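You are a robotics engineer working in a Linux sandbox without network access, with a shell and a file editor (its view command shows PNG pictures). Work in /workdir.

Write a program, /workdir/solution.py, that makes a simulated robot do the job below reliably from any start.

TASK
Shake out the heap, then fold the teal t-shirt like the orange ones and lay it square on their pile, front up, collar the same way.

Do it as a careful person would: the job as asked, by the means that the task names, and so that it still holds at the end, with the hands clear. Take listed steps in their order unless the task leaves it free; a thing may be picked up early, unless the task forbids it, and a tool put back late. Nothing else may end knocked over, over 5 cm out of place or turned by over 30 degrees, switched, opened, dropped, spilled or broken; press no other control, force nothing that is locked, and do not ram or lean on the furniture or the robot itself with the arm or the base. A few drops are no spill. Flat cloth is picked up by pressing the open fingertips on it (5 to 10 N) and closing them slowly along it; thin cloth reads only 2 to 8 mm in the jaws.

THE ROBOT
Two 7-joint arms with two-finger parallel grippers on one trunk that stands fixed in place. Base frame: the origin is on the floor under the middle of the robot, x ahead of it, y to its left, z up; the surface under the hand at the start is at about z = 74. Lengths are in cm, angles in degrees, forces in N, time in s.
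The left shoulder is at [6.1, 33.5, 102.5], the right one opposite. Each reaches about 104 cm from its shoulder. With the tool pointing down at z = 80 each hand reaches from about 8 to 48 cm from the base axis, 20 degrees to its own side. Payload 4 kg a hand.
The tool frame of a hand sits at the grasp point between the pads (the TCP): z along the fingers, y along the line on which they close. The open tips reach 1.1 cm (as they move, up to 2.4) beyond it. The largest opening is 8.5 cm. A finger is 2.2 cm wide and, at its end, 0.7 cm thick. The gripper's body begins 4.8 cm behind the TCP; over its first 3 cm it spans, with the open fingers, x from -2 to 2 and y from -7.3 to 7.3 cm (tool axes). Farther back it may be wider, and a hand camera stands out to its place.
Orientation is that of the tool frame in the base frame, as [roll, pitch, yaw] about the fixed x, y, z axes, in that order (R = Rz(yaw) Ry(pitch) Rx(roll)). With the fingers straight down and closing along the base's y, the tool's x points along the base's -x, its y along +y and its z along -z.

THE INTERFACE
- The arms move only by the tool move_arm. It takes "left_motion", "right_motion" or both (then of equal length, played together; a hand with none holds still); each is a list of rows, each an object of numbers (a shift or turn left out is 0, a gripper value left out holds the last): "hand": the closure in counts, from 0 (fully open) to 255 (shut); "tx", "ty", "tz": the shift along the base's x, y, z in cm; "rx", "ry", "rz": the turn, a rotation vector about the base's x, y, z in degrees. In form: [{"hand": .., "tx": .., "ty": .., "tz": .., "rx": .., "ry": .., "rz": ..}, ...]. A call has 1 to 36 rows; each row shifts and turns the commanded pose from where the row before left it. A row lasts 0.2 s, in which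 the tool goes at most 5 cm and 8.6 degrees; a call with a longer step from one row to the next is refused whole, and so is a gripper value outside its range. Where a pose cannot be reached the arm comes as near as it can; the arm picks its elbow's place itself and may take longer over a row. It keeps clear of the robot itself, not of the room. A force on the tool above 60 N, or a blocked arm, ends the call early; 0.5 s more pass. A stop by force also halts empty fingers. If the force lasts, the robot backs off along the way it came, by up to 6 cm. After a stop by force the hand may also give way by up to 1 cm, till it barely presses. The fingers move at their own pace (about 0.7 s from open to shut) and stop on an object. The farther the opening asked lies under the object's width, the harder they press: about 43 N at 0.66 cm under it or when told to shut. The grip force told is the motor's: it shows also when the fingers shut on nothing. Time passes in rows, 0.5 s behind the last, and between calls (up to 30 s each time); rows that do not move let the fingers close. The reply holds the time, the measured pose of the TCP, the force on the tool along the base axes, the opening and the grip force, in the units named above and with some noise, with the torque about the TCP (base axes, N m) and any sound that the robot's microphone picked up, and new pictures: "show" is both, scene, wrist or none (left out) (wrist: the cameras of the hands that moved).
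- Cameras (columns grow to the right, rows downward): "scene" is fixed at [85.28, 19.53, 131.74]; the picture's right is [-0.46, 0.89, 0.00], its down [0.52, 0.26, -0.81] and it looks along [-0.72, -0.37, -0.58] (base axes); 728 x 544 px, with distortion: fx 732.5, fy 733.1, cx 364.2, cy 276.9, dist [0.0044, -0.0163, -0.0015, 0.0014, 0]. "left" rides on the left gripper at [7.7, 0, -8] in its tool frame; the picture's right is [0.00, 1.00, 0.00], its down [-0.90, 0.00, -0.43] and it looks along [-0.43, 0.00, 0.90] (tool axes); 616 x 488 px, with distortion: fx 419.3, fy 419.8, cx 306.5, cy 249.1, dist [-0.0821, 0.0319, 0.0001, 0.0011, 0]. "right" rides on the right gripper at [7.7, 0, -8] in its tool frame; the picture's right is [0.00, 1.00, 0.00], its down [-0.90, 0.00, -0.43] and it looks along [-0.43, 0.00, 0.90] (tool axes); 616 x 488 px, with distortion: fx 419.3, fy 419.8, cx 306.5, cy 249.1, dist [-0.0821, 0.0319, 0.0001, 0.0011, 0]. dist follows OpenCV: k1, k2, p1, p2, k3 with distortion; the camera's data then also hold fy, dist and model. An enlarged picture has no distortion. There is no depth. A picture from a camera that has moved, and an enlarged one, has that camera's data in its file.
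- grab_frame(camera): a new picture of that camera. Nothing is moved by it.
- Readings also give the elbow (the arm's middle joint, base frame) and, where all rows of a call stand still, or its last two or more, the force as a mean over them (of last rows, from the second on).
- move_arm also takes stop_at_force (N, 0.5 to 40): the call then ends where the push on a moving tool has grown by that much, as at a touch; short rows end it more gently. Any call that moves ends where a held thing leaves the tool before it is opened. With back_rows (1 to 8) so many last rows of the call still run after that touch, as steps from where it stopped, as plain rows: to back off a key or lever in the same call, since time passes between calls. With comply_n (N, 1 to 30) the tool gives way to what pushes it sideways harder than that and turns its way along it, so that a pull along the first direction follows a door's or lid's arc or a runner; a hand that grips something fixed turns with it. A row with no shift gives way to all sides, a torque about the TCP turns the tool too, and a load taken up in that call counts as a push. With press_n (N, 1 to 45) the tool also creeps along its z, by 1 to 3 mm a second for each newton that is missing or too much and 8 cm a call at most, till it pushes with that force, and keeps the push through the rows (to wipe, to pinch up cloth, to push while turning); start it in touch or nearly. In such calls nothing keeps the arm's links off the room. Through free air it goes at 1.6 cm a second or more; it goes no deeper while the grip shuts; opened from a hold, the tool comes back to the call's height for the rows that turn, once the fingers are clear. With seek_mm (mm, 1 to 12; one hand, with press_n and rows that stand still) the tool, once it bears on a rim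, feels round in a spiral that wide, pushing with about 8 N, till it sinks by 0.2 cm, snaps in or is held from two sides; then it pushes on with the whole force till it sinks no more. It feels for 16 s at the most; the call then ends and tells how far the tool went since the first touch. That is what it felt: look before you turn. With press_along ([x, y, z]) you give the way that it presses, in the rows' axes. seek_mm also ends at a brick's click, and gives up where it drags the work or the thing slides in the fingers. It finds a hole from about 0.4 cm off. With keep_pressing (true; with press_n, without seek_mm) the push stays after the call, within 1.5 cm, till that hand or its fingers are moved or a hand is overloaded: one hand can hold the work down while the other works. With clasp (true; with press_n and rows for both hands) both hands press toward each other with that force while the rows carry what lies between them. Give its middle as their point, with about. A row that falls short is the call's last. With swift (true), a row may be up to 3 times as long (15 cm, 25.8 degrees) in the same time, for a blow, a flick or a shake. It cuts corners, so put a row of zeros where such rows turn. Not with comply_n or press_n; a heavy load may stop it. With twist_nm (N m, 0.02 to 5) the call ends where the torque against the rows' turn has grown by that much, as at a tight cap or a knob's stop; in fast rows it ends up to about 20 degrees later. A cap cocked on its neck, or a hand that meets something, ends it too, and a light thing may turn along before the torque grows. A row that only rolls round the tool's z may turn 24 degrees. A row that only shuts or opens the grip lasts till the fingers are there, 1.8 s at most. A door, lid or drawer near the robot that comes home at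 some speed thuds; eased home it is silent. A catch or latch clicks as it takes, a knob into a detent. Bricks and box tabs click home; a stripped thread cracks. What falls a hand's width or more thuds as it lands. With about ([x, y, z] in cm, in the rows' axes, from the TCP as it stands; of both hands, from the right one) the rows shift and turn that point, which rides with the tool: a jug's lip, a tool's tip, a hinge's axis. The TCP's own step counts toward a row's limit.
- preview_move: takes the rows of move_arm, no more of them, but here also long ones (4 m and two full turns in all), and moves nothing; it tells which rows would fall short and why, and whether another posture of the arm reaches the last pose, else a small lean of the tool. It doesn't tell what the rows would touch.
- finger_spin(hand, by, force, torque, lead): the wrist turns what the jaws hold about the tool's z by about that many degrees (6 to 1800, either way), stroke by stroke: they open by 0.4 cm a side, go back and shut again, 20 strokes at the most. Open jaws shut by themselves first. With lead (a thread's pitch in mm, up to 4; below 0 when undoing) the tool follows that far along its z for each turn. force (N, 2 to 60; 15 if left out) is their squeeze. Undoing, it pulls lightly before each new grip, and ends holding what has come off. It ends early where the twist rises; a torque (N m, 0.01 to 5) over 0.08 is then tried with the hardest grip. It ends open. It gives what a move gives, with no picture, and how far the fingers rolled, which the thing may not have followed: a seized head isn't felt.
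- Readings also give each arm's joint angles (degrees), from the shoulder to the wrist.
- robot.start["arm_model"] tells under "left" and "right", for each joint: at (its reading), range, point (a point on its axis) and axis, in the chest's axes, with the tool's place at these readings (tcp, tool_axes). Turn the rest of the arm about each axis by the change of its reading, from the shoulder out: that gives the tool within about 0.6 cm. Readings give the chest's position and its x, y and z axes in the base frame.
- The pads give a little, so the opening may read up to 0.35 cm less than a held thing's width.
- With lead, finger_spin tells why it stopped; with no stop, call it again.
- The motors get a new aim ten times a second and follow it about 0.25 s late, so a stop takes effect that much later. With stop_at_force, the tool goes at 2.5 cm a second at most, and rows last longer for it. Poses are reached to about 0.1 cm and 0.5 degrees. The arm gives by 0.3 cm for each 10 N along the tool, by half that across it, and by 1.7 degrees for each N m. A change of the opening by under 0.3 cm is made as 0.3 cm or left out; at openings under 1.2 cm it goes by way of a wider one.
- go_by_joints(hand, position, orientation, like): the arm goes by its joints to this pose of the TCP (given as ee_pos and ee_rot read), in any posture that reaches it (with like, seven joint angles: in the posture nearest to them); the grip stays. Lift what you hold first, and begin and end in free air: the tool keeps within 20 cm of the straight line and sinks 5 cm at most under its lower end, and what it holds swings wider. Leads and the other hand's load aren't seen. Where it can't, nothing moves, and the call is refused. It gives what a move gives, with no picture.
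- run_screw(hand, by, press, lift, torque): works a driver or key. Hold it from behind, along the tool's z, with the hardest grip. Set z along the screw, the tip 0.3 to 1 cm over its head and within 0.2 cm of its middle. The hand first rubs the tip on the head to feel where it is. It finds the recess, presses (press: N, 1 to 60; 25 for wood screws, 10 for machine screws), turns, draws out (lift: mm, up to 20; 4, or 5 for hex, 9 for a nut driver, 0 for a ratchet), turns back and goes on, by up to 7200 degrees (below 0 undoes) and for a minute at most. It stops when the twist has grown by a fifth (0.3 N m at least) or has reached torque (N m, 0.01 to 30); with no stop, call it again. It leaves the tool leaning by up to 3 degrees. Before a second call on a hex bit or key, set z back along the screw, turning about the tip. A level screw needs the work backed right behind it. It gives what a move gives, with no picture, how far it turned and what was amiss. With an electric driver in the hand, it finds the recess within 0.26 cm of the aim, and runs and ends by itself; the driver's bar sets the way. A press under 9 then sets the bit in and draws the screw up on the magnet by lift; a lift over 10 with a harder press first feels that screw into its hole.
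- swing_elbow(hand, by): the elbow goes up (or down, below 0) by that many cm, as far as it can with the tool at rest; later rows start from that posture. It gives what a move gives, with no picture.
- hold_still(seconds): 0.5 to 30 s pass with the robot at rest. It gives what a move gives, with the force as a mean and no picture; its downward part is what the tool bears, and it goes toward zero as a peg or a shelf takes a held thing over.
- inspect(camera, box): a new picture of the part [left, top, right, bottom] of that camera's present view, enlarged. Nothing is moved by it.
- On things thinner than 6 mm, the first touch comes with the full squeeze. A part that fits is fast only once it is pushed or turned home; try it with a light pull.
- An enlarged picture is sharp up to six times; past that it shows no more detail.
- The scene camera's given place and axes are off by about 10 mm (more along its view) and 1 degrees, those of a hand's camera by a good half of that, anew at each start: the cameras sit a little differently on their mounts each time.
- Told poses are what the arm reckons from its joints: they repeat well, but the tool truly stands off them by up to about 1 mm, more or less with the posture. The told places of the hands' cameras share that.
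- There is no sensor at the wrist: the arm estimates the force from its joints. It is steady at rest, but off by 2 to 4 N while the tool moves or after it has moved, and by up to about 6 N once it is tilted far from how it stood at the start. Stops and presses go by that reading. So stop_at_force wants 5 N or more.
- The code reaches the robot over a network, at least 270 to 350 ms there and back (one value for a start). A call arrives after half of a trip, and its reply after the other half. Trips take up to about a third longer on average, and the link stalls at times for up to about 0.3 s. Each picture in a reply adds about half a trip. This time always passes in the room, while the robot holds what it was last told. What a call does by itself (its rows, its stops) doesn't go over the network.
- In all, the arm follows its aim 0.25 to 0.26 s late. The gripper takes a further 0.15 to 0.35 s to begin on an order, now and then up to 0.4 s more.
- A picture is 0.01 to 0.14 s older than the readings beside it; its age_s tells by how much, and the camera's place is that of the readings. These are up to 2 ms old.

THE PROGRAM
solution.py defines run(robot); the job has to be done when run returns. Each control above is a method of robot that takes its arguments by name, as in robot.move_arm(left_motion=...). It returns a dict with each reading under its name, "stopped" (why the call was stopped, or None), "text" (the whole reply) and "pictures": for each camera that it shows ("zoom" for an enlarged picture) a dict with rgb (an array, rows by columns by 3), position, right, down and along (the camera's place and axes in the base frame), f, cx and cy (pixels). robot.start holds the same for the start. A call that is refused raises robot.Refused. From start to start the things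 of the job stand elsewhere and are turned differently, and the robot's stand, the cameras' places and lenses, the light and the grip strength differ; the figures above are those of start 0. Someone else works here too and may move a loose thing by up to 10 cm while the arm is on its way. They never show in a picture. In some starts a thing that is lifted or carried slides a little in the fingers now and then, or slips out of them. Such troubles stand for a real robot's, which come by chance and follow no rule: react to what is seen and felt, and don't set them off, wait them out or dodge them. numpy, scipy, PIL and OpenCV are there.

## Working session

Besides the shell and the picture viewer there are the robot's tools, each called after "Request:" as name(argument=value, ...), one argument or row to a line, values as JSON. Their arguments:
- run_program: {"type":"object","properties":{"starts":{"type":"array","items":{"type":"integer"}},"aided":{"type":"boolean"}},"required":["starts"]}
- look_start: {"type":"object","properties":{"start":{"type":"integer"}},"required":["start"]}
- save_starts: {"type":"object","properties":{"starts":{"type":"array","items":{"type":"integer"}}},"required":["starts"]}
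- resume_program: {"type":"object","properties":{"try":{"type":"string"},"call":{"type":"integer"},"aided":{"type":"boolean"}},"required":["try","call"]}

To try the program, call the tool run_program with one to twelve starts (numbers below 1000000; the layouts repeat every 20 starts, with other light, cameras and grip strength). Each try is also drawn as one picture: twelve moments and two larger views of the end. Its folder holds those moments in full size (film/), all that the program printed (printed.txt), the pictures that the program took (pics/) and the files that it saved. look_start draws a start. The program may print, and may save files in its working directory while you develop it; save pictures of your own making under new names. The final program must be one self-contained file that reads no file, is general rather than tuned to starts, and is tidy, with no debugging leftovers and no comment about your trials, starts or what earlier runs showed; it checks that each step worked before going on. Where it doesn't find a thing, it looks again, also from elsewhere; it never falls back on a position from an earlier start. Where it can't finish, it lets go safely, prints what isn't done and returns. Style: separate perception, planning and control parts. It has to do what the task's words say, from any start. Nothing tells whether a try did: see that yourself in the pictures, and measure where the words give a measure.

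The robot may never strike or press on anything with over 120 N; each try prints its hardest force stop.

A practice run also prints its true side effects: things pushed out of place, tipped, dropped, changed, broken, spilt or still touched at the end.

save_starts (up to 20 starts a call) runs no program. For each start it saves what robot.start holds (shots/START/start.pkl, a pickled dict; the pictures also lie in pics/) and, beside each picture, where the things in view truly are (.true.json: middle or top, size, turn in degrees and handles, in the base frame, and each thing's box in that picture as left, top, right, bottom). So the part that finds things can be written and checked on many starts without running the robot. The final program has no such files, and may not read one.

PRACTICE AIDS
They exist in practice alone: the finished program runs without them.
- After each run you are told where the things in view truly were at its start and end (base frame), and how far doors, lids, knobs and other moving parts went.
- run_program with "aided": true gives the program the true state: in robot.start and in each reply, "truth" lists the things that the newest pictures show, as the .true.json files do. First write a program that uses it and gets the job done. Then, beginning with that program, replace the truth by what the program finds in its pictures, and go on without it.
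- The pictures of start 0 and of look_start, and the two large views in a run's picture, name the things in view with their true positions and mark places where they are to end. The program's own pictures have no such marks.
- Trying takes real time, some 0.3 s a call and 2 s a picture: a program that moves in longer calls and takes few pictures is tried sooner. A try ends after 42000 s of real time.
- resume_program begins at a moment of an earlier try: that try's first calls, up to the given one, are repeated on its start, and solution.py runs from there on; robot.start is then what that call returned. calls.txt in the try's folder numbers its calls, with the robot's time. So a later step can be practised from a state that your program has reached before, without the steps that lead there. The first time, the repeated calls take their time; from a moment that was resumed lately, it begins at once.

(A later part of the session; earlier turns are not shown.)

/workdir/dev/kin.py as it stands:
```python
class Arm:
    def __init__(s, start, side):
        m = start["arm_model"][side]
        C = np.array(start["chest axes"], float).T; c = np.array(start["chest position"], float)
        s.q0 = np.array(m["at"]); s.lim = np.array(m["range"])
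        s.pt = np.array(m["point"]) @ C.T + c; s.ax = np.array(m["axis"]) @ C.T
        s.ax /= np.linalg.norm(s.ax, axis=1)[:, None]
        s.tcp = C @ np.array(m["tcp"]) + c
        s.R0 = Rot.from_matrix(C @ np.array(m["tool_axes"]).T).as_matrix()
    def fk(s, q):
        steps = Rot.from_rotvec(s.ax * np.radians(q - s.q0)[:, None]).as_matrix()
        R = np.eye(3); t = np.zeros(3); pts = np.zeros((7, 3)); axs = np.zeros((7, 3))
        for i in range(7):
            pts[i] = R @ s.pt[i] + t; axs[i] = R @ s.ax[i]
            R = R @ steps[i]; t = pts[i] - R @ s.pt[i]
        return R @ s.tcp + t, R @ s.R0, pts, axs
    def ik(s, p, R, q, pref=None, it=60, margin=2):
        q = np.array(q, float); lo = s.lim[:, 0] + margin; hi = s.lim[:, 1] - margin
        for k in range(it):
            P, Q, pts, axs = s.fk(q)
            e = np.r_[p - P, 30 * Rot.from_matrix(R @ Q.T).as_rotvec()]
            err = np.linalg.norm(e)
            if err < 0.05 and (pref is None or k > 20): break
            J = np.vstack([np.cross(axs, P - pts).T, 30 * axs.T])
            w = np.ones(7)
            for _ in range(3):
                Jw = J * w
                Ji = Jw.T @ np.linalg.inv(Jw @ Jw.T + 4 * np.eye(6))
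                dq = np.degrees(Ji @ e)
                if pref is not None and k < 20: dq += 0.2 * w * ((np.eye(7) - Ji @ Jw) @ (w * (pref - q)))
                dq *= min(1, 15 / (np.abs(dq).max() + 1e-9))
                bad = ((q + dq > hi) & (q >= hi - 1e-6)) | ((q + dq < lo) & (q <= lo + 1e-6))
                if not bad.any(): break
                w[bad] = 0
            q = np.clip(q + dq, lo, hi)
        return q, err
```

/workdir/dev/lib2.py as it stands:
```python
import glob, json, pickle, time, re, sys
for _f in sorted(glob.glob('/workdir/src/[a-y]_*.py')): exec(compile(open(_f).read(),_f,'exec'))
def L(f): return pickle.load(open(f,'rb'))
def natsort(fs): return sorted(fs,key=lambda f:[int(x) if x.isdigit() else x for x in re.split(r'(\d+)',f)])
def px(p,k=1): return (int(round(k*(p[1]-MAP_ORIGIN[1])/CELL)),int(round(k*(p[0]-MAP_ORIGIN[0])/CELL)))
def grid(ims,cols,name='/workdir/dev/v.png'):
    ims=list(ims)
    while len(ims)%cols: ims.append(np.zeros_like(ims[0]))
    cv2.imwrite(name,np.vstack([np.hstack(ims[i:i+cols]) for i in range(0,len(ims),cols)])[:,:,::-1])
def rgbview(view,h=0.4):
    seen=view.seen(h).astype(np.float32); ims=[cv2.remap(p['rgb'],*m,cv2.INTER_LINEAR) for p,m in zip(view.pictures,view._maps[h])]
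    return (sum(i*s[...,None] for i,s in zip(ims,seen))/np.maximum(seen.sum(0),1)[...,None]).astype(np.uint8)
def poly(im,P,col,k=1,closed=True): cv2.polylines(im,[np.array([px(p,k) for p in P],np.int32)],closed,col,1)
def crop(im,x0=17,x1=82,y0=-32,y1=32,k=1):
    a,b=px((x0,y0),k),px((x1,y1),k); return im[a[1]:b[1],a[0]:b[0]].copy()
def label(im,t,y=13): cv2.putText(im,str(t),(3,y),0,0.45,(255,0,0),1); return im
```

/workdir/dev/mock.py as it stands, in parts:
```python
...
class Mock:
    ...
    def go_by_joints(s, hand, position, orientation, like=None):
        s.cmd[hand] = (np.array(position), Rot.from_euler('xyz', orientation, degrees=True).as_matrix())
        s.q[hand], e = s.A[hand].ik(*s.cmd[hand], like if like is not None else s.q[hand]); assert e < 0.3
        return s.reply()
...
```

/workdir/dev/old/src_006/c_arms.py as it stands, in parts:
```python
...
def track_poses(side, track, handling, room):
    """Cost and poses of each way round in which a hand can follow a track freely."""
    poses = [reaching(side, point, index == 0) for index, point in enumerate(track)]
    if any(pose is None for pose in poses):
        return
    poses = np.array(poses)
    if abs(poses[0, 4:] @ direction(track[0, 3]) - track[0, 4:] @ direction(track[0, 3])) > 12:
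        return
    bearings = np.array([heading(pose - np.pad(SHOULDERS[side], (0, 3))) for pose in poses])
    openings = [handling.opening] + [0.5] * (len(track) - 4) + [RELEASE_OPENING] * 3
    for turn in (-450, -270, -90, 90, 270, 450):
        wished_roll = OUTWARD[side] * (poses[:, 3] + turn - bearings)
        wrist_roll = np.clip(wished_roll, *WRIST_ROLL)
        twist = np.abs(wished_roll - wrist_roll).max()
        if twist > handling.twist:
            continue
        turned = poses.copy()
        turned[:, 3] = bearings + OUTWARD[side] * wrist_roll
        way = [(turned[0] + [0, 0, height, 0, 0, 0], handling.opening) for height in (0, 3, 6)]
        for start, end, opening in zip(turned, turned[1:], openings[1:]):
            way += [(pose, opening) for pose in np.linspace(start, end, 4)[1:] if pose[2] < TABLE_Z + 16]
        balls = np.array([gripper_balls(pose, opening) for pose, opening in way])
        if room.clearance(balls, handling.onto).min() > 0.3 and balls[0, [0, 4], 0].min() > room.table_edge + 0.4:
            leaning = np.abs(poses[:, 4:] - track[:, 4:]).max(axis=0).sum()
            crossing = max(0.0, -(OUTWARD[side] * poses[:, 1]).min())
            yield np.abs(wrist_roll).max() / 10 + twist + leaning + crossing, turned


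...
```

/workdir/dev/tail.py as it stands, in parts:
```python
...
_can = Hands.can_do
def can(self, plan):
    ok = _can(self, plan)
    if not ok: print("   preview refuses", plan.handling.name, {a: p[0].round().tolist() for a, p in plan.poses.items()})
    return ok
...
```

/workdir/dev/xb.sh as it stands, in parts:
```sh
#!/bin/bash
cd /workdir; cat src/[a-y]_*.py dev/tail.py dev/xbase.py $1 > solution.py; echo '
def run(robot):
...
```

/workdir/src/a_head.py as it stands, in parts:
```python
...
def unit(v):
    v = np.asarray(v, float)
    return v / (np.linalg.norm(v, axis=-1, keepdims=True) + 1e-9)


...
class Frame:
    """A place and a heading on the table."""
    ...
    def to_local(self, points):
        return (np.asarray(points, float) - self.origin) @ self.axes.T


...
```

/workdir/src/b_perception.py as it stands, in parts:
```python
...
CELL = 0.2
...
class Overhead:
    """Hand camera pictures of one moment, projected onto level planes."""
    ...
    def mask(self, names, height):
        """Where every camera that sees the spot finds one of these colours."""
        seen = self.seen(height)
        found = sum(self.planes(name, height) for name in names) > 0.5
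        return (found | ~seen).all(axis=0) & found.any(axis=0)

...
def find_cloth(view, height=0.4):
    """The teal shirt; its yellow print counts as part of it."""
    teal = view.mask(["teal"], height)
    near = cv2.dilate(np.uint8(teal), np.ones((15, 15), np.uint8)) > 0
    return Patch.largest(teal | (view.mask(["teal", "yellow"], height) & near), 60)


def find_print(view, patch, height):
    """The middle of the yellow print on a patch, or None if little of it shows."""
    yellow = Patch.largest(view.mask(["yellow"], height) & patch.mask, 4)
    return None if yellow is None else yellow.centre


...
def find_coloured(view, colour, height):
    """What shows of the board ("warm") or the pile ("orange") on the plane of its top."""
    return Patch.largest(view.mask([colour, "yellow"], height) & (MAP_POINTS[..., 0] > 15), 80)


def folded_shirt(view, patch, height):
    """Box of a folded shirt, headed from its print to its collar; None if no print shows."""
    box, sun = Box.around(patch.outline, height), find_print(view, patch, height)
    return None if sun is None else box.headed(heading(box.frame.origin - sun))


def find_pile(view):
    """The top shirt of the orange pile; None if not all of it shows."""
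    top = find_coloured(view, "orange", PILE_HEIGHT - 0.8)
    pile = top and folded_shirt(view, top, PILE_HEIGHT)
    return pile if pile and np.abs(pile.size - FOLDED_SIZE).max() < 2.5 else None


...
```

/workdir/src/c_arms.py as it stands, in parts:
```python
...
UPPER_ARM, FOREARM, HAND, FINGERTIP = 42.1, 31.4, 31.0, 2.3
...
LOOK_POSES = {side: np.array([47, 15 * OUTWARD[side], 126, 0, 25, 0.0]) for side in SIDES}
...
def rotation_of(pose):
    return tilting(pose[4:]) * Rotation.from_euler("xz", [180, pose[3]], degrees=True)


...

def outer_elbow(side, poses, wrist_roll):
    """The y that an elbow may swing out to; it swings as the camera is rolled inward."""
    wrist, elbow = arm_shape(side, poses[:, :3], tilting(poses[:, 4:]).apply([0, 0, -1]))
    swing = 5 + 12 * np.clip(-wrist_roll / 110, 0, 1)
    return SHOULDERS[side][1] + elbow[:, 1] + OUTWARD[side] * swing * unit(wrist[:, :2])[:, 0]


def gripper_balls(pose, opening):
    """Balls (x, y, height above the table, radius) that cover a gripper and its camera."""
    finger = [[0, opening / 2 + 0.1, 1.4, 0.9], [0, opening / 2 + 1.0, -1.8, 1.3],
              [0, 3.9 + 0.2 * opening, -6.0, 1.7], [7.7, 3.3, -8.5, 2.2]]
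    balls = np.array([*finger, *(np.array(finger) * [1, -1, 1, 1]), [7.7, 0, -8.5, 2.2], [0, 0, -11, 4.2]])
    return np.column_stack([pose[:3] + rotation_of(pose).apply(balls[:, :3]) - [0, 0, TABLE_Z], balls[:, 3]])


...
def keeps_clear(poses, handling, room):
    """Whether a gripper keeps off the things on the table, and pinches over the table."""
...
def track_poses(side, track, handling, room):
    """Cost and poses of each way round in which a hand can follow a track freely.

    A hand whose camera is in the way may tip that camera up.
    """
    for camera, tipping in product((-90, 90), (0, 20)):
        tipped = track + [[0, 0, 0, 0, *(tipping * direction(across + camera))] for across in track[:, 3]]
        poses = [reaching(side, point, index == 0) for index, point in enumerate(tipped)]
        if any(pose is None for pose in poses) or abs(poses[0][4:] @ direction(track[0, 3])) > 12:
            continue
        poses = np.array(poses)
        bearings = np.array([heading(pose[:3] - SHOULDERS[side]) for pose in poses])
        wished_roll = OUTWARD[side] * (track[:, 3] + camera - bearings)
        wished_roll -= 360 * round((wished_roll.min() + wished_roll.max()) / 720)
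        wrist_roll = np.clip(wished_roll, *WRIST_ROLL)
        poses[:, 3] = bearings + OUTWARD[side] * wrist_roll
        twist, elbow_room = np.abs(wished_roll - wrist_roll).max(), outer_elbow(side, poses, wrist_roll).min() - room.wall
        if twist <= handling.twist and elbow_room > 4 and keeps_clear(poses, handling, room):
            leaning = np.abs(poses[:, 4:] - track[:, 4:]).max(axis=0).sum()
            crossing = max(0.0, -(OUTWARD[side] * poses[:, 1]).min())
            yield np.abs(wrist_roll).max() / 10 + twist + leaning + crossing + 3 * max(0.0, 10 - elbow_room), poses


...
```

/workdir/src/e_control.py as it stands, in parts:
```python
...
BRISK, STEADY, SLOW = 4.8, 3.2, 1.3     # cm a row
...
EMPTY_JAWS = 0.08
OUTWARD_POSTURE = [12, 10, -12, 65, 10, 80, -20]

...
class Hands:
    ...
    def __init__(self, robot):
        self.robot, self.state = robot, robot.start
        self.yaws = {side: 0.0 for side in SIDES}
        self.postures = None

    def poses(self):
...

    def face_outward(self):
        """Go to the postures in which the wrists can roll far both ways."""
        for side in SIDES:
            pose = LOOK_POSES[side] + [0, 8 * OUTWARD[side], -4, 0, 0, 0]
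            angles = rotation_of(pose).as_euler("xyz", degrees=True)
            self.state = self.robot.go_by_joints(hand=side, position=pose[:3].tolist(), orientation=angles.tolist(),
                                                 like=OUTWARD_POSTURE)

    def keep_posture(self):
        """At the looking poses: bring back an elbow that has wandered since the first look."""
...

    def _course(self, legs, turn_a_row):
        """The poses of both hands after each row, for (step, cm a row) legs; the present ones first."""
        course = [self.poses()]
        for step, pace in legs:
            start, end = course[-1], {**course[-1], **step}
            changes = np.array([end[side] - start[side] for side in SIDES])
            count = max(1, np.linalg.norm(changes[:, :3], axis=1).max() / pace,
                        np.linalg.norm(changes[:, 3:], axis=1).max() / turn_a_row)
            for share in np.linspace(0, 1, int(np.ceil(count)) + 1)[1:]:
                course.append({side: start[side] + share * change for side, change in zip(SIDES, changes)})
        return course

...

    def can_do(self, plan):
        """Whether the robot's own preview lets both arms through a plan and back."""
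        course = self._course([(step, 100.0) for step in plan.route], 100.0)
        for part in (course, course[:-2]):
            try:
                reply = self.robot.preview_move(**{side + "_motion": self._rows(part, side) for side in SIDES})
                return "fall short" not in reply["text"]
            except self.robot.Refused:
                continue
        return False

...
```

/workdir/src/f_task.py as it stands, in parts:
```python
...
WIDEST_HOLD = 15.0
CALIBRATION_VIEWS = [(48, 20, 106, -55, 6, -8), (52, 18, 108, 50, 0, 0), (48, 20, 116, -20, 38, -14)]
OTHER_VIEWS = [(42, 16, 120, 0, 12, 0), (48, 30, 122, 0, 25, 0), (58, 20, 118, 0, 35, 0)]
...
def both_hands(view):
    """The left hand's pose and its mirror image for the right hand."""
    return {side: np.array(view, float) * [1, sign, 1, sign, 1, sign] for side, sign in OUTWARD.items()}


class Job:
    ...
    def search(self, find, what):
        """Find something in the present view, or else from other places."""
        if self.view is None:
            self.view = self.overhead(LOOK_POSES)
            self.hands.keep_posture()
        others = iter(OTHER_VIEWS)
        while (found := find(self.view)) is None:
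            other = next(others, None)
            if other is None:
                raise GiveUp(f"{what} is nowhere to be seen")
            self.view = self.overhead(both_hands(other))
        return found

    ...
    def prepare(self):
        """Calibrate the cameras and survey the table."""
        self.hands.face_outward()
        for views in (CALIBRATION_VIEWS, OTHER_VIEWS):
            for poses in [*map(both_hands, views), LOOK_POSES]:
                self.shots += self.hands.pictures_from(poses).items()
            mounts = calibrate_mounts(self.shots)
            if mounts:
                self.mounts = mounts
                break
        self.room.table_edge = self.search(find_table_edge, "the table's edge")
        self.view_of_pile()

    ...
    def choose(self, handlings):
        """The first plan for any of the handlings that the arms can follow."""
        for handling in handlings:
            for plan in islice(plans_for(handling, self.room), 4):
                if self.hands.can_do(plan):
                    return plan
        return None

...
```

Request:
run_program(
  starts=[6,16],
)

```text
start 6: the program ran to its end; ended at 167 s after 93 calls; force stops 0; side effects: none; picture: runs/013_start6/film.png
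truly, at the start (base frame, cm): teal t-shirt middle [43.5, -8.7, 77.4], its own corners (two of the hem, then the upper outer ends) [[44.2, -4.3, 74.1], [46.2, -9.3, 74.2], [44.4, -20.3, 74.1], [37.7, -4.7, 74.1]], the middle of its top edge [43.4, -11.6, 79.7], 19% lying open; laundry tub middle [57.0, -45.3, 78.2], turned -80.0 degrees; folded orange t-shirt middle [35.9, 25.8, 78.0], turned -92.0 degrees; folded orange t-shirt middle [36.5, 26.4, 75.9], turned -95.0 degrees; laundry board middle [36.4, 26.3, 74.4], turned -94.0 degrees
truly, at the end (base frame, cm): teal t-shirt middle [43.5, -8.7, 77.4], its own corners (two of the hem, then the upper outer ends) [[44.2, -4.3, 74.1], [46.2, -9.3, 74.2], [44.4, -20.3, 74.1], [37.7, -4.7, 74.1]], the middle of its top edge [43.4, -11.6, 79.7], 19% lying open

start 16: the program ran to its end; ended at 177 s after 97 calls; force stops 0; side effects: none; picture: runs/013_start16/film.png
truly, at the start (base frame, cm): teal t-shirt middle [53.5, -11.3, 77.4], its own corners (two of the hem, then the upper outer ends) [[52.8, -15.7, 74.1], [50.8, -10.7, 74.2], [52.6, 0.3, 74.1], [59.3, -15.3, 74.1]], the middle of its top edge [53.6, -8.4, 79.7], 18% lying open; folded orange t-shirt middle [46.9, 25.8, 78.0], turned -97.0 degrees; laundry tub middle [70.5, -41.0, 78.2], turned -66.0 degrees; folded orange t-shirt middle [47.5, 26.3, 75.9], turned -100.0 degrees; laundry board middle [47.4, 26.1, 74.4], turned -99.0 degrees
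truly, at the end (base frame, cm): teal t-shirt middle [53.5, -11.3, 77.4], its own corners (two of the hem, then the upper outer ends) [[52.8, -15.7, 74.1], [50.8, -10.7, 74.2], [52.6, 0.3, 74.1], [59.3, -15.3, 74.1]], the middle of its top edge [53.6, -8.4, 79.7], 18% lying open
```

```bash
cd /workdir && grep -v '^ *$' runs/013_start6/printed.txt; grep -v '^ *$' runs/013_start16/printed.txt; cat > dev/t_ik.py <<'EOF'
import pickle, numpy as np
from scipy.spatial.transform import Rotation as Rot
exec(open('/workdir/dev/kin.py').read())
for s in (6,16):
    d=pickle.load(open(f'/workdir/runs/013_start{s}/elbows.pkl','rb')); A=Arm(d['start'],'right'); name=None; out=[]
    for l in d['log']:
        if l['name']!=name or 0:
            if out: print(name,np.round(out).astype(int).tolist())
            name=l['name']; out=[]; q=np.array(l['q0']['right']); cmd=A.fk(q)[:2]
        for row in l['rows']['right']:
            cmd=(cmd[0]+[row[k] for k in ('tx','ty','tz')],Rot.from_rotvec([row[k] for k in ('rx','ry','rz')],degrees=True).as_matrix()@cmd[1]); q,e=A.ik(*cmd,q,margin=0)
        out.append(A.fk(q)[2][3][1])
    print(name,np.round(out).astype(int).tolist())
EOF
python dev/t_ik.py
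```

```text
   t=18.0 real=10 n=3 {} None | l [47.0, 15.0, 125.9] F[-0.2, -0.7, 1.2] w8.53 g0.1 q7=-33.0 el[10, 33, 144] | r [47.0, -15.0, 125.9] F[0.3, -0.9, -0.3] w8.53 g0.2 q7=-32.0 el[9, -32, 144] |
lay open [-33, -34, -34, -35, -34, -33, -31, -28, -26, -31, -31, -30, -30, -29, -29, -32, -33, -33, -33, -34, -34, -34, -34, -33] 54.9
fold a flank [-33, -31, -26, -16, -10, -19, -31, -36, -38, -35, -36, -36] 75.3
lay open [-34, -34, -33, -31, -32, -31, -26, -18, -11, -10, -14, -19, -23, -26, -31, -34, -35, -32] 109.0
stretch [-33, -32, -30, -26, -29, -31, -31, -33, -32, -32, -33, -32, -32, -34, -35, -34, -32] 136.2
carry to the pile [-33, -33, -33, -33, -33, -31, -26, -20, -11, -10, -8, -5, -10, -18, -25, -30, -31, -31] 166.6
   t=18.1 real=11 n=3 {} None | l [47.0, 14.9, 126.0] F[0.2, -0.5, 0.4] w8.51 g0.1 q7=-33.5 el[10, 33, 144] | r [47.0, -15.0, 125.9] F[0.7, -2.6, -1.4] w8.51 g0.1 q7=-31.8 el[10, -32, 144] |
like [20, 10, -2, 65, 5, 80, -20] [30.1, 4.6, -2.7, 67.5, 13.3, 86.7, -31.0] [9.19, -31.8, 144.41] 19.5
like [35, 10, 15, 65, 0, 80, -20] [37.2, 4.4, 5.4, 67.7, 12.4, 86.5, -30.2] [8.91, -31.41, 144.39] 21.2
like [27, 10, 6, 65, 3, 80, -20] [37.2, 4.4, 5.4, 67.7, 12.4, 86.6, -30.3] [8.99, -31.4, 144.4] 22.7
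lay open [-33, -34, -35, -35, -34, -32, -30, -27, -25, -29, -29, -28, -28, -28, -27, -29, -30, -30, -31, -33, -33, -34, -33, -32] 60.0
fold a flank [-32, -31, -24, -15, -9, -17, -28, -33, -34, -34, -34, -34] 80.5
lay open [-34, -35, -33, -29, -31, -31, -25, -17, -11, -9, -13, -18, -21, -24, -29, -35, -35, -31] 116.0
stretch [-32, -32, -28, -24, -28, -30, -29, -31, -30, -30, -31, -31, -30, -35, -36, -35, -32] 144.7
carry to the pile [-32, -32, -32, -30, -29, -28, -23, -18, -10, -8, -6, -4, -9, -16, -24, -29, -31, -30] 174.3
lay open [-33, -34, -34, -35, -34, -33, -31, -28, -26, -31, -31, -30, -30, -29, -29, -32, -33, -33, -33, -34, -34, -34, -34, -33]
fold a flank [-33, -31, -25, -16, -10, -19, -31, -36, -38, -35, -36, -36]
lay open [-34, -34, -33, -32, -32, -31, -26, -18, -11, -10, -15, -20, -23, -27, -31, -34, -34, -32]
stretch [-32, -32, -30, -26, -29, -31, -31, -33, -32, -32, -33, -32, -32, -34, -35, -34, -32]
carry to the pile [-33, -33, -33, -33, -33, -31, -26, -20, -11, -10, -8, -5, -10, -18, -25, -30, -31, -31]
lay open [-33, -34, -35, -36, -35, -32, -30, -26, -24, -29, -29, -27, -28, -28, -27, -29, -29, -30, -31, -32, -33, -34, -33, -32]
fold a flank [-32, -31, -24, -15, -9, -17, -29, -33, -35, -34, -34, -34]
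lay open [-34, -35, -33, -30, -31, -31, -25, -17, -11, -9, -13, -18, -21, -25, -30, -35, -35, -31]
stretch [-32, -32, -28, -24, -28, -30, -29, -31, -30, -30, -31, -31, -31, -34, -36, -35, -32]
carry to the pile [-32, -32, -31, -30, -30, -28, -23, -18, -10, -8, -6, -4, -9, -17, -24, -29, -30, -30]
```

```bash
cd /workdir && cat > dev/t_ik2.py <<'EOF'
import pickle, numpy as np, json
from scipy.spatial.transform import Rotation as Rot
exec(open('/workdir/dev/lib2.py').read()); exec(open('/workdir/dev/kin.py').read())
for s in (6,16):
    d=pickle.load(open(f'/workdir/runs/013_start{s}/elbows.pkl','rb')); print(d['log'][0]['q0'])
A=Arm(d['start'],'right'); print(A.lim)
def path(route,q):
    out=[]
    P=[np.array(st['right']) for st in route]
    for a,b in zip(P,P[1:]):
        n=int(np.ceil(max(1,np.linalg.norm((b-a)[:3])/4.8,np.linalg.norm((b-a)[3:])/8)))
        for p in np.linspace(a,b,n+1)[1:]:
            q,e=A.ik(p[:3],rotation_of(p).as_matrix(),q,margin=0); out.append(A.fk(q)[2][3][1])
    return np.array(out)
RA=json.load(open('/tmp/plans_14_3.json')); RB=json.load(open('/tmp/plans_12_0.json'))
p=LOOK_POSES['right']
for like in (OUTWARD_POSTURE,[20,5,-13,67,14,86,-32],[30.1,4.6,-2.7,67.5,13.3,86.7,-31.0],[37.2,4.4,5.4,67.7,12.4,86.5,-30.2],[45,4,15,67,12,86,-30],[55,4,25,67,12,86,-30],[70,4,40,67,12,86,-30],[0,5,-33,67,14,86,-32]):
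    q,e=A.ik(p[:3],rotation_of(p).as_matrix(),like); print(q.round(),A.fk(q)[2][3].round(1),[int(round(path(r,q).min())) for n,r in RA+RB])
EOF
python dev/t_ik2.py
```

```text
{'left': [15.0, 5.1, -20.4, 67.7, 16.0, 86.4, -33.0], 'right': [23.6, 4.9, -10.5, 67.5, 14.7, 86.6, -32.0]}
{'left': [10.7, 5.7, -25.6, 67.0, 16.7, 87.2, -33.4], 'right': [37.2, 4.4, 5.4, 67.7, 12.4, 86.6, -30.3]}
[[-175.  175.]
 [-126.  126.]
 [-175.  175.]
 [   2.  145.]
 [-175.  175.]
 [-117.  117.]
 [-175.  175.]]
[ 20.   5. -15.  67.  15.  87. -32.] [  9.5 -32.3 144.4] [-34, -35, -35, -35, -36, -35, -35, -33, -34, -35, -34, -33, -36, -37, -35, -33]
[ 21.   5. -14.  67.  15.  87. -32.] [  9.5 -32.3 144.4] [-34, -35, -35, -35, -36, -35, -35, -33, -34, -35, -34, -33, -36, -37, -35, -33]
[ 30.   5.  -3.  68.  13.  87. -31.] [  9.1 -31.8 144.4] [-34, -35, -36, -35, -34, -35, -35, -32, -34, -34, -35, -33, -34, -35, -35, -32]
[ 37.   4.   5.  68.  13.  86. -30.] [  8.9 -31.5 144.4] [-35, -35, -36, -36, -34, -38, -36, -32, -35, -35, -35, -33, -34, -36, -36, -32]
[ 45.   4.  15.  68.  12.  86. -30.] [  8.7 -31.1 144.4] [-35, -36, -37, -36, -33, -37, -37, -32, -35, -36, -36, -33, -33, -37, -37, -32]
[ 55.   4.  25.  68.  10.  86. -29.] [  8.4 -30.7 144.4] [-36, -37, -39, -37, -33, -38, -38, -31, -36, -37, -37, -34, -33, -38, -38, -31]
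[ 68.   4.  41.  69.   9.  86. -27.] [  8.  -29.9 144.4] [-38, -39, -43, -38, -33, -39, -42, -31, -38, -38, -38, -34, -33, -39, -41, -31]
[  3.   6. -35.  67.  18.  88. -35.] [ 10.3 -33.4 144.3] [-34, -39, -35, -40, -39, -34, -34, -38, -34, -39, -34, -34, -40, -34, -34, -38]
```

```bash
cd /workdir && cp -r src dev/old/src_012 && python - <<'EOF'
import re
def sub(path, old, new, count=1):
    s=open(path).read(); assert old in s, (path, old); open(path,'w').write(s.replace(old,new,count))
c='src/c_arms.py'; e='src/e_control.py'; f='src/f_task.py'; d='src/d_handlings.py'; b='src/b_perception.py'
s=open(c).read()
i=s.index('def outer_elbow'); j=s.index('def gripper_balls')
s=s[:i]+'''class Arm:
    """An arm's chain of joints. It follows the tool by the least change of their angles."""

    def __init__(self, start, side):
        model, chest = start["arm_model"][side], np.array(start["chest axes"], float)
        self.zero = np.array(model["at"])
        self.pivots, self.axes = model["point"] @ chest + start["chest position"], unit(model["axis"] @ chest)
        self.tcp = model["tcp"] @ chest + start["chest position"]
        self.tool = Rotation.from_matrix((model["tool_axes"] @ chest).T).as_matrix()

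    def placed(self, angles):
        """The TCP, the tool's rotation, and the joints' pivots and axes at these angles."""
        turn, shift, pivots, axes = np.eye(3), np.zeros(3), [], []
        steps = Rotation.from_rotvec(self.axes * (angles - self.zero)[:, None], degrees=True).as_matrix()
        for pivot, axis, step in zip(self.pivots, self.axes, steps):
            pivots.append(turn @ pivot + shift)
            axes.append(turn @ axis)
            turn = turn @ step
            shift = pivots[-1] - turn @ pivot
        return turn @ self.tcp + shift, Rotation.from_matrix(turn @ self.tool), np.array(pivots), np.array(axes)

    def elbows(self, angles, poses):
        """Where the elbow will be as the tool goes through closely spaced poses."""
        angles, elbows = np.array(angles, float), []
        for pose in np.repeat(poses, 2, axis=0):
            tcp, tool, pivots, axes = self.placed(angles)
            error = np.r_[pose[:3] - tcp, HAND * (rotation_of(pose) * tool.inv()).as_rotvec()]
            jacobian = np.hstack([np.cross(axes, tcp - pivots), HAND * axes])
            angles += np.degrees(jacobian @ np.linalg.solve(jacobian.T @ jacobian + 4 * np.eye(6), error))
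            elbows.append(pivots[3])
        return np.array(elbows)


'''+s[j:]
open(c,'w').write(s)
sub(c,'''        twist, elbow_room = np.abs(wished_roll - wrist_roll).max(), outer_elbow(side, poses, wrist_roll).min() - room.wall
        if twist <= handling.twist and elbow_room > 4 and keeps_clear(poses, handling, room):''','''        twist = np.abs(wished_roll - wrist_roll).max()
        if twist <= handling.twist and keeps_clear(poses, handling, room):''')
sub(c,"+ twist + leaning + crossing + 3 * max(0.0, 10 - elbow_room), poses","+ twist + leaning + crossing, poses")
sub(e,"OUTWARD_POSTURE = [12, 10, -12, 65, 10, 80, -20]","ELBOW_RADIUS = 5.5\nLOOK_POSTURE = [27, 5, -7, 67, 14, 86, -32]     # from here the wrists can roll far both ways")
s=open(e).read()
i=s.index('    def face_outward'); j=s.index('    def _course')
s=s[:i]+'''    def take_posture(self, poses):
        """Go by the joints to poses, with the arms that are far from the looking posture."""
        for side, pose in poses.items():
            if np.abs(np.array(self.state[side + "_joint angles"]) - LOOK_POSTURE).max() > 7:
                angles = rotation_of(pose).as_euler("xyz", degrees=True)
                self.state = self.robot.go_by_joints(hand=side, position=pose[:3].tolist(), orientation=angles.tolist(),
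                                                     like=LOOK_POSTURE)

'''+s[j:]
open(e,'w').write(s)
sub(e,"        self.postures = None\n","        self.right_arm = Arm(robot.start, \"right\")\n")
sub(e,'''    def can_do(self, plan):
        """Whether the robot's own preview lets both arms through a plan and back."""
        course =''','''    def can_do(self, plan, wall):
        """Whether the right elbow keeps off the wall, and the robot's preview lets the arms through a plan."""
        poses = [step["right"] for step in self._course([(step, BRISK) for step in plan.route], 8.0)]
        if self.right_arm.elbows(self.state["right_joint angles"], poses)[:, 1].min() < wall + ELBOW_RADIUS:
            return False
        course =''')
sub(f,"self.hands.keep_posture()","self.hands.take_posture(LOOK_POSES)")
sub(f,"        self.hands.face_outward()\n","        self.hands.take_posture(both_hands(FIRST_VIEW))\n")
sub(f,"CALIBRATION_VIEWS =","FIRST_VIEW = (47, 23, 122, 0, 25, 0)\nCALIBRATION_VIEWS =")
sub(f,"self.hands.can_do(plan)","self.hands.can_do(plan, self.room.wall)")
sub('dev/tail.py','def can(self, plan):\n    ok = _can(self, plan)','def can(self, plan, wall):\n    ok = _can(self, plan, wall)')
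EOF
grep -n "outer_elbow\|elbow_room" dev/*.py src/*.py | cut -c1-200; cat dev/why.py; python - <<'EOF'
import pickle
for s in range(20):
    d=pickle.load(open(f'/workdir/shots/{s}/start.pkl','rb')); print(s,d['right_elbow'],d['right_joint angles'],d['right_ee_pos'], type(d['arm_model']['right']['point']))
EOF
```

```text
dev/t_elbow.py:5:pred=outer_elbow('right',P,roll)
dev/why.py:16:                res.append(f"ln{ln:.0f} roll{w.min():.0f}..{w.max():.0f} el{outer_elbow(side,poses,r).min()-room.wall:.0f} {'ok' if keeps_clear(poses,handling,room) else 'HIT'}")
def why(handling, room):
    for sides in permutations(SIDES, len(handling.tracks)):
        if len(sides)==2:
            apart = unit((handling.tracks[0] - handling.tracks[1])[:, :2]) * OUTWARD[sides[0]]
            if apart[:,1].min() < -0.45: print('   ',sides,'cross',apart[:,1].min().round(2)); continue
        for side,track in zip(sides,handling.tracks):
            res=[]
            for camera, tipping in product((-90, 90), (0, 20)):
                tipped = track + [[0, 0, 0, 0, *(tipping * direction(across + camera))] for across in track[:, 3]]
                poses=[reaching(side,p,i==0) for i,p in enumerate(tipped)]
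                if any(p is None for p in poses): res.append(f'unreach{[i for i,p in enumerate(poses) if p is None]}'); continue
                poses=np.array(poses); ln=abs(poses[0,4:]@direction(track[0,3]))
                bearings = np.array([heading(pose[:3] - SHOULDERS[side]) for pose in poses])
                w = OUTWARD[side] * (track[:, 3] + camera - bearings); w -= 360 * round((w.min() + w.max()) / 720); r=np.clip(w,*WRIST_ROLL)
                poses[:, 3] = bearings + OUTWARD[side] * r
                res.append(f"ln{ln:.0f} roll{w.min():.0f}..{w.max():.0f} el{outer_elbow(side,poses,r).min()-room.wall:.0f} {'ok' if keeps_clear(poses,handling,room) else 'HIT'}")
            print('   ',side,track[0,:2].round().tolist(),res)
0 [17.19, -38.99, 142.6] [-24.2, 18.2, -61.8, 85.1, 16.0, 86.1, 142.5] [41.71, -19.33, 109.75] <class 'list'>
1 [24.4, -39.3, 139.8] [-16.6, 28.1, -51.6, 78.4, 21.8, 83.6, 146.1] [49.98, -21.27, 105.67] <class 'list'>
2 [23.1, -43.78, 139.4] [-29.7, 29.4, -66.8, 80.8, 26.9, 87.0, 144.3] [48.27, -24.99, 107.13] <class 'list'>
3 [24.12, -22.79, 139.11] [31.5, 28.8, 52.3, 84.7, -23.0, 77.7, -157.7] [52.76, -33.89, 101.24] <class 'list'>
4 [24.4, -41.51, 139.39] [-22.4, 29.5, -58.6, 81.4, 25.1, 82.8, 144.1] [49.4, -22.66, 104.76] <class 'list'>
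5 [25.3, -42.4, 138.7] [-23.6, 31.4, -63.9, 79.3, 28.0, 86.1, 141.6] [49.54, -22.36, 105.94] <class 'list'>
6 [20.89, -25.61, 141.09] [29.4, 22.5, 56.9, 87.3, -19.0, 80.4, -151.4] [48.4, -39.84, 104.79] <class 'list'>
7 [20.08, -33.62, 142.09] [0.4, 20.1, -37.0, 86.3, 12.2, 77.8, 141.8] [43.77, -14.01, 104.64] <class 'list'>
8 [18.4, -41.1, 141.91] [-29.3, 21.4, -72.0, 83.2, 20.3, 89.9, 138.5] [41.54, -19.79, 111.13] <class 'list'>
9 [23.4, -41.32, 139.89] [-23.0, 28.0, -58.5, 78.9, 23.7, 85.8, 145.9] [49.16, -23.22, 106.96] <class 'list'>
10 [17.02, -41.6, 142.19] [-33.9, 20.1, -73.9, 85.4, 19.3, 88.8, 140.6] [40.86, -21.11, 110.85] <class 'list'>
11 [18.31, -35.91, 142.62] [-10.0, 18.0, -45.5, 88.4, 13.0, 79.1, 143.6] [42.69, -16.96, 105.87] <class 'list'>
12 [26.5, -42.38, 137.99] [-22.6, 33.1, -61.0, 85.2, 29.1, 78.8, 139.8] [49.76, -21.99, 101.32] <class 'list'>
13 [26.3, -38.41, 139.0] [-12.9, 30.5, -47.4, 83.7, 22.7, 75.7, 143.9] [50.55, -19.91, 100.5] <class 'list'>
14 [25.01, -40.29, 139.3] [-18.7, 29.6, -54.3, 81.5, 24.0, 81.0, 144.2] [49.89, -21.63, 103.65] <class 'list'>
15 [18.8, -35.6, 142.51] [-8.5, 18.7, -44.7, 88.2, 13.4, 78.6, 142.6] [42.96, -16.4, 105.43] <class 'list'>
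16 [21.6, -26.29, 141.0] [25.6, 23.1, 50.2, 92.6, -18.4, 72.8, -152.2] [48.58, -39.76, 100.61] <class 'list'>
17 [18.21, -35.4, 142.71] [-7.9, 17.8, -44.8, 82.1, 12.5, 85.2, 143.5] [43.03, -16.24, 109.24] <class 'list'>
18 [16.41, -39.5, 142.69] [-27.9, 17.7, -63.4, 89.5, 16.0, 82.7, 143.5] [41.17, -20.48, 107.99] <class 'list'>
19 [17.01, -41.48, 142.2] [-33.6, 20.1, -73.8, 85.5, 19.3, 88.6, 140.4] [40.9, -20.95, 110.76] <class 'list'>
```

```bash
cd /workdir && cat > dev/t_final.py <<'EOF'
exec(open('/workdir/dev/lib2.py').read())
a,b=(Overhead(L(f'/workdir/runs/012_start4/look{n:02d}.pkl')['pictures']) for n in (2,4))
pile=find_pile(a); print(pile)
for h in (5.3,5.8,6.3):
    c=find_cloth(b,h); sh=folded_shirt(b,c,h); P=pile.frame.to_local(c.outline)
    print(h,sh.frame.angle-pile.frame.angle,sh.size,(P.max(0)-pile.size/2).round(2),(-P.min(0)-pile.size/2).round(2),c.area/sh.size.prod(),pile.frame.to_local(find_print(b,c,h)))
o=find_coloured(a,'orange',4.0); print(o.area/pile.size.prod(),pile.frame.to_local(find_print(a,o,4.8)), b.mask(['orange'],4.0).sum()*CELL**2)
T=np.array([[33.0, 32.4], [51.0, 22.4], [58.8, 39.9], [40.8, 49.2],[56.6,30.7]]); print(Frame(np.array([45.8,36.0]),-25).to_local(T).round(1))
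im=rgbview(b,5.8); poly(im,pile.corners,(255,0,0)); poly(im,o.outline,(255,255,0)); im2=rgbview(a,4.0); poly(im2,pile.corners,(255,0,0))
grid([cv2.resize(crop(i,26,66,16,56),None,fx=2.5,fy=2.5) for i in (im2,im)],2)
EOF
python dev/t_final.py
```

```text
Box(frame=Frame(origin=array([46.08389282, 36.13219452]), angle=-24.724449157714844), size=array([22.14407158, 18.12718582]), height=4.8)
5.3 -1.9077491760253906 [24.39646721 21.06850052] [1.67 1.28] [0.73 1.73] 0.8986044979500847 [-2.74845254 -0.73628384]
5.8 -1.868194580078125 [24.16818619 20.8339653 ] [1.62 1.18] [0.55 1.6 ] 0.8983968093597241 [-2.72547391 -0.73427398]
6.3 -1.306182861328125 [23.9609642  20.63533974] [1.47 1.06] [0.41 1.51] 0.8958774326393961 [-2.69449028 -0.74383431]
0.9315171000276995 [-4.66810665 -0.01056375] 0.0
[[-10.1  -8.7]
 [ 10.5 -10.1]
 [ 10.1   9. ]
 [-10.1   9.9]
 [ 12.   -0.2]]
```

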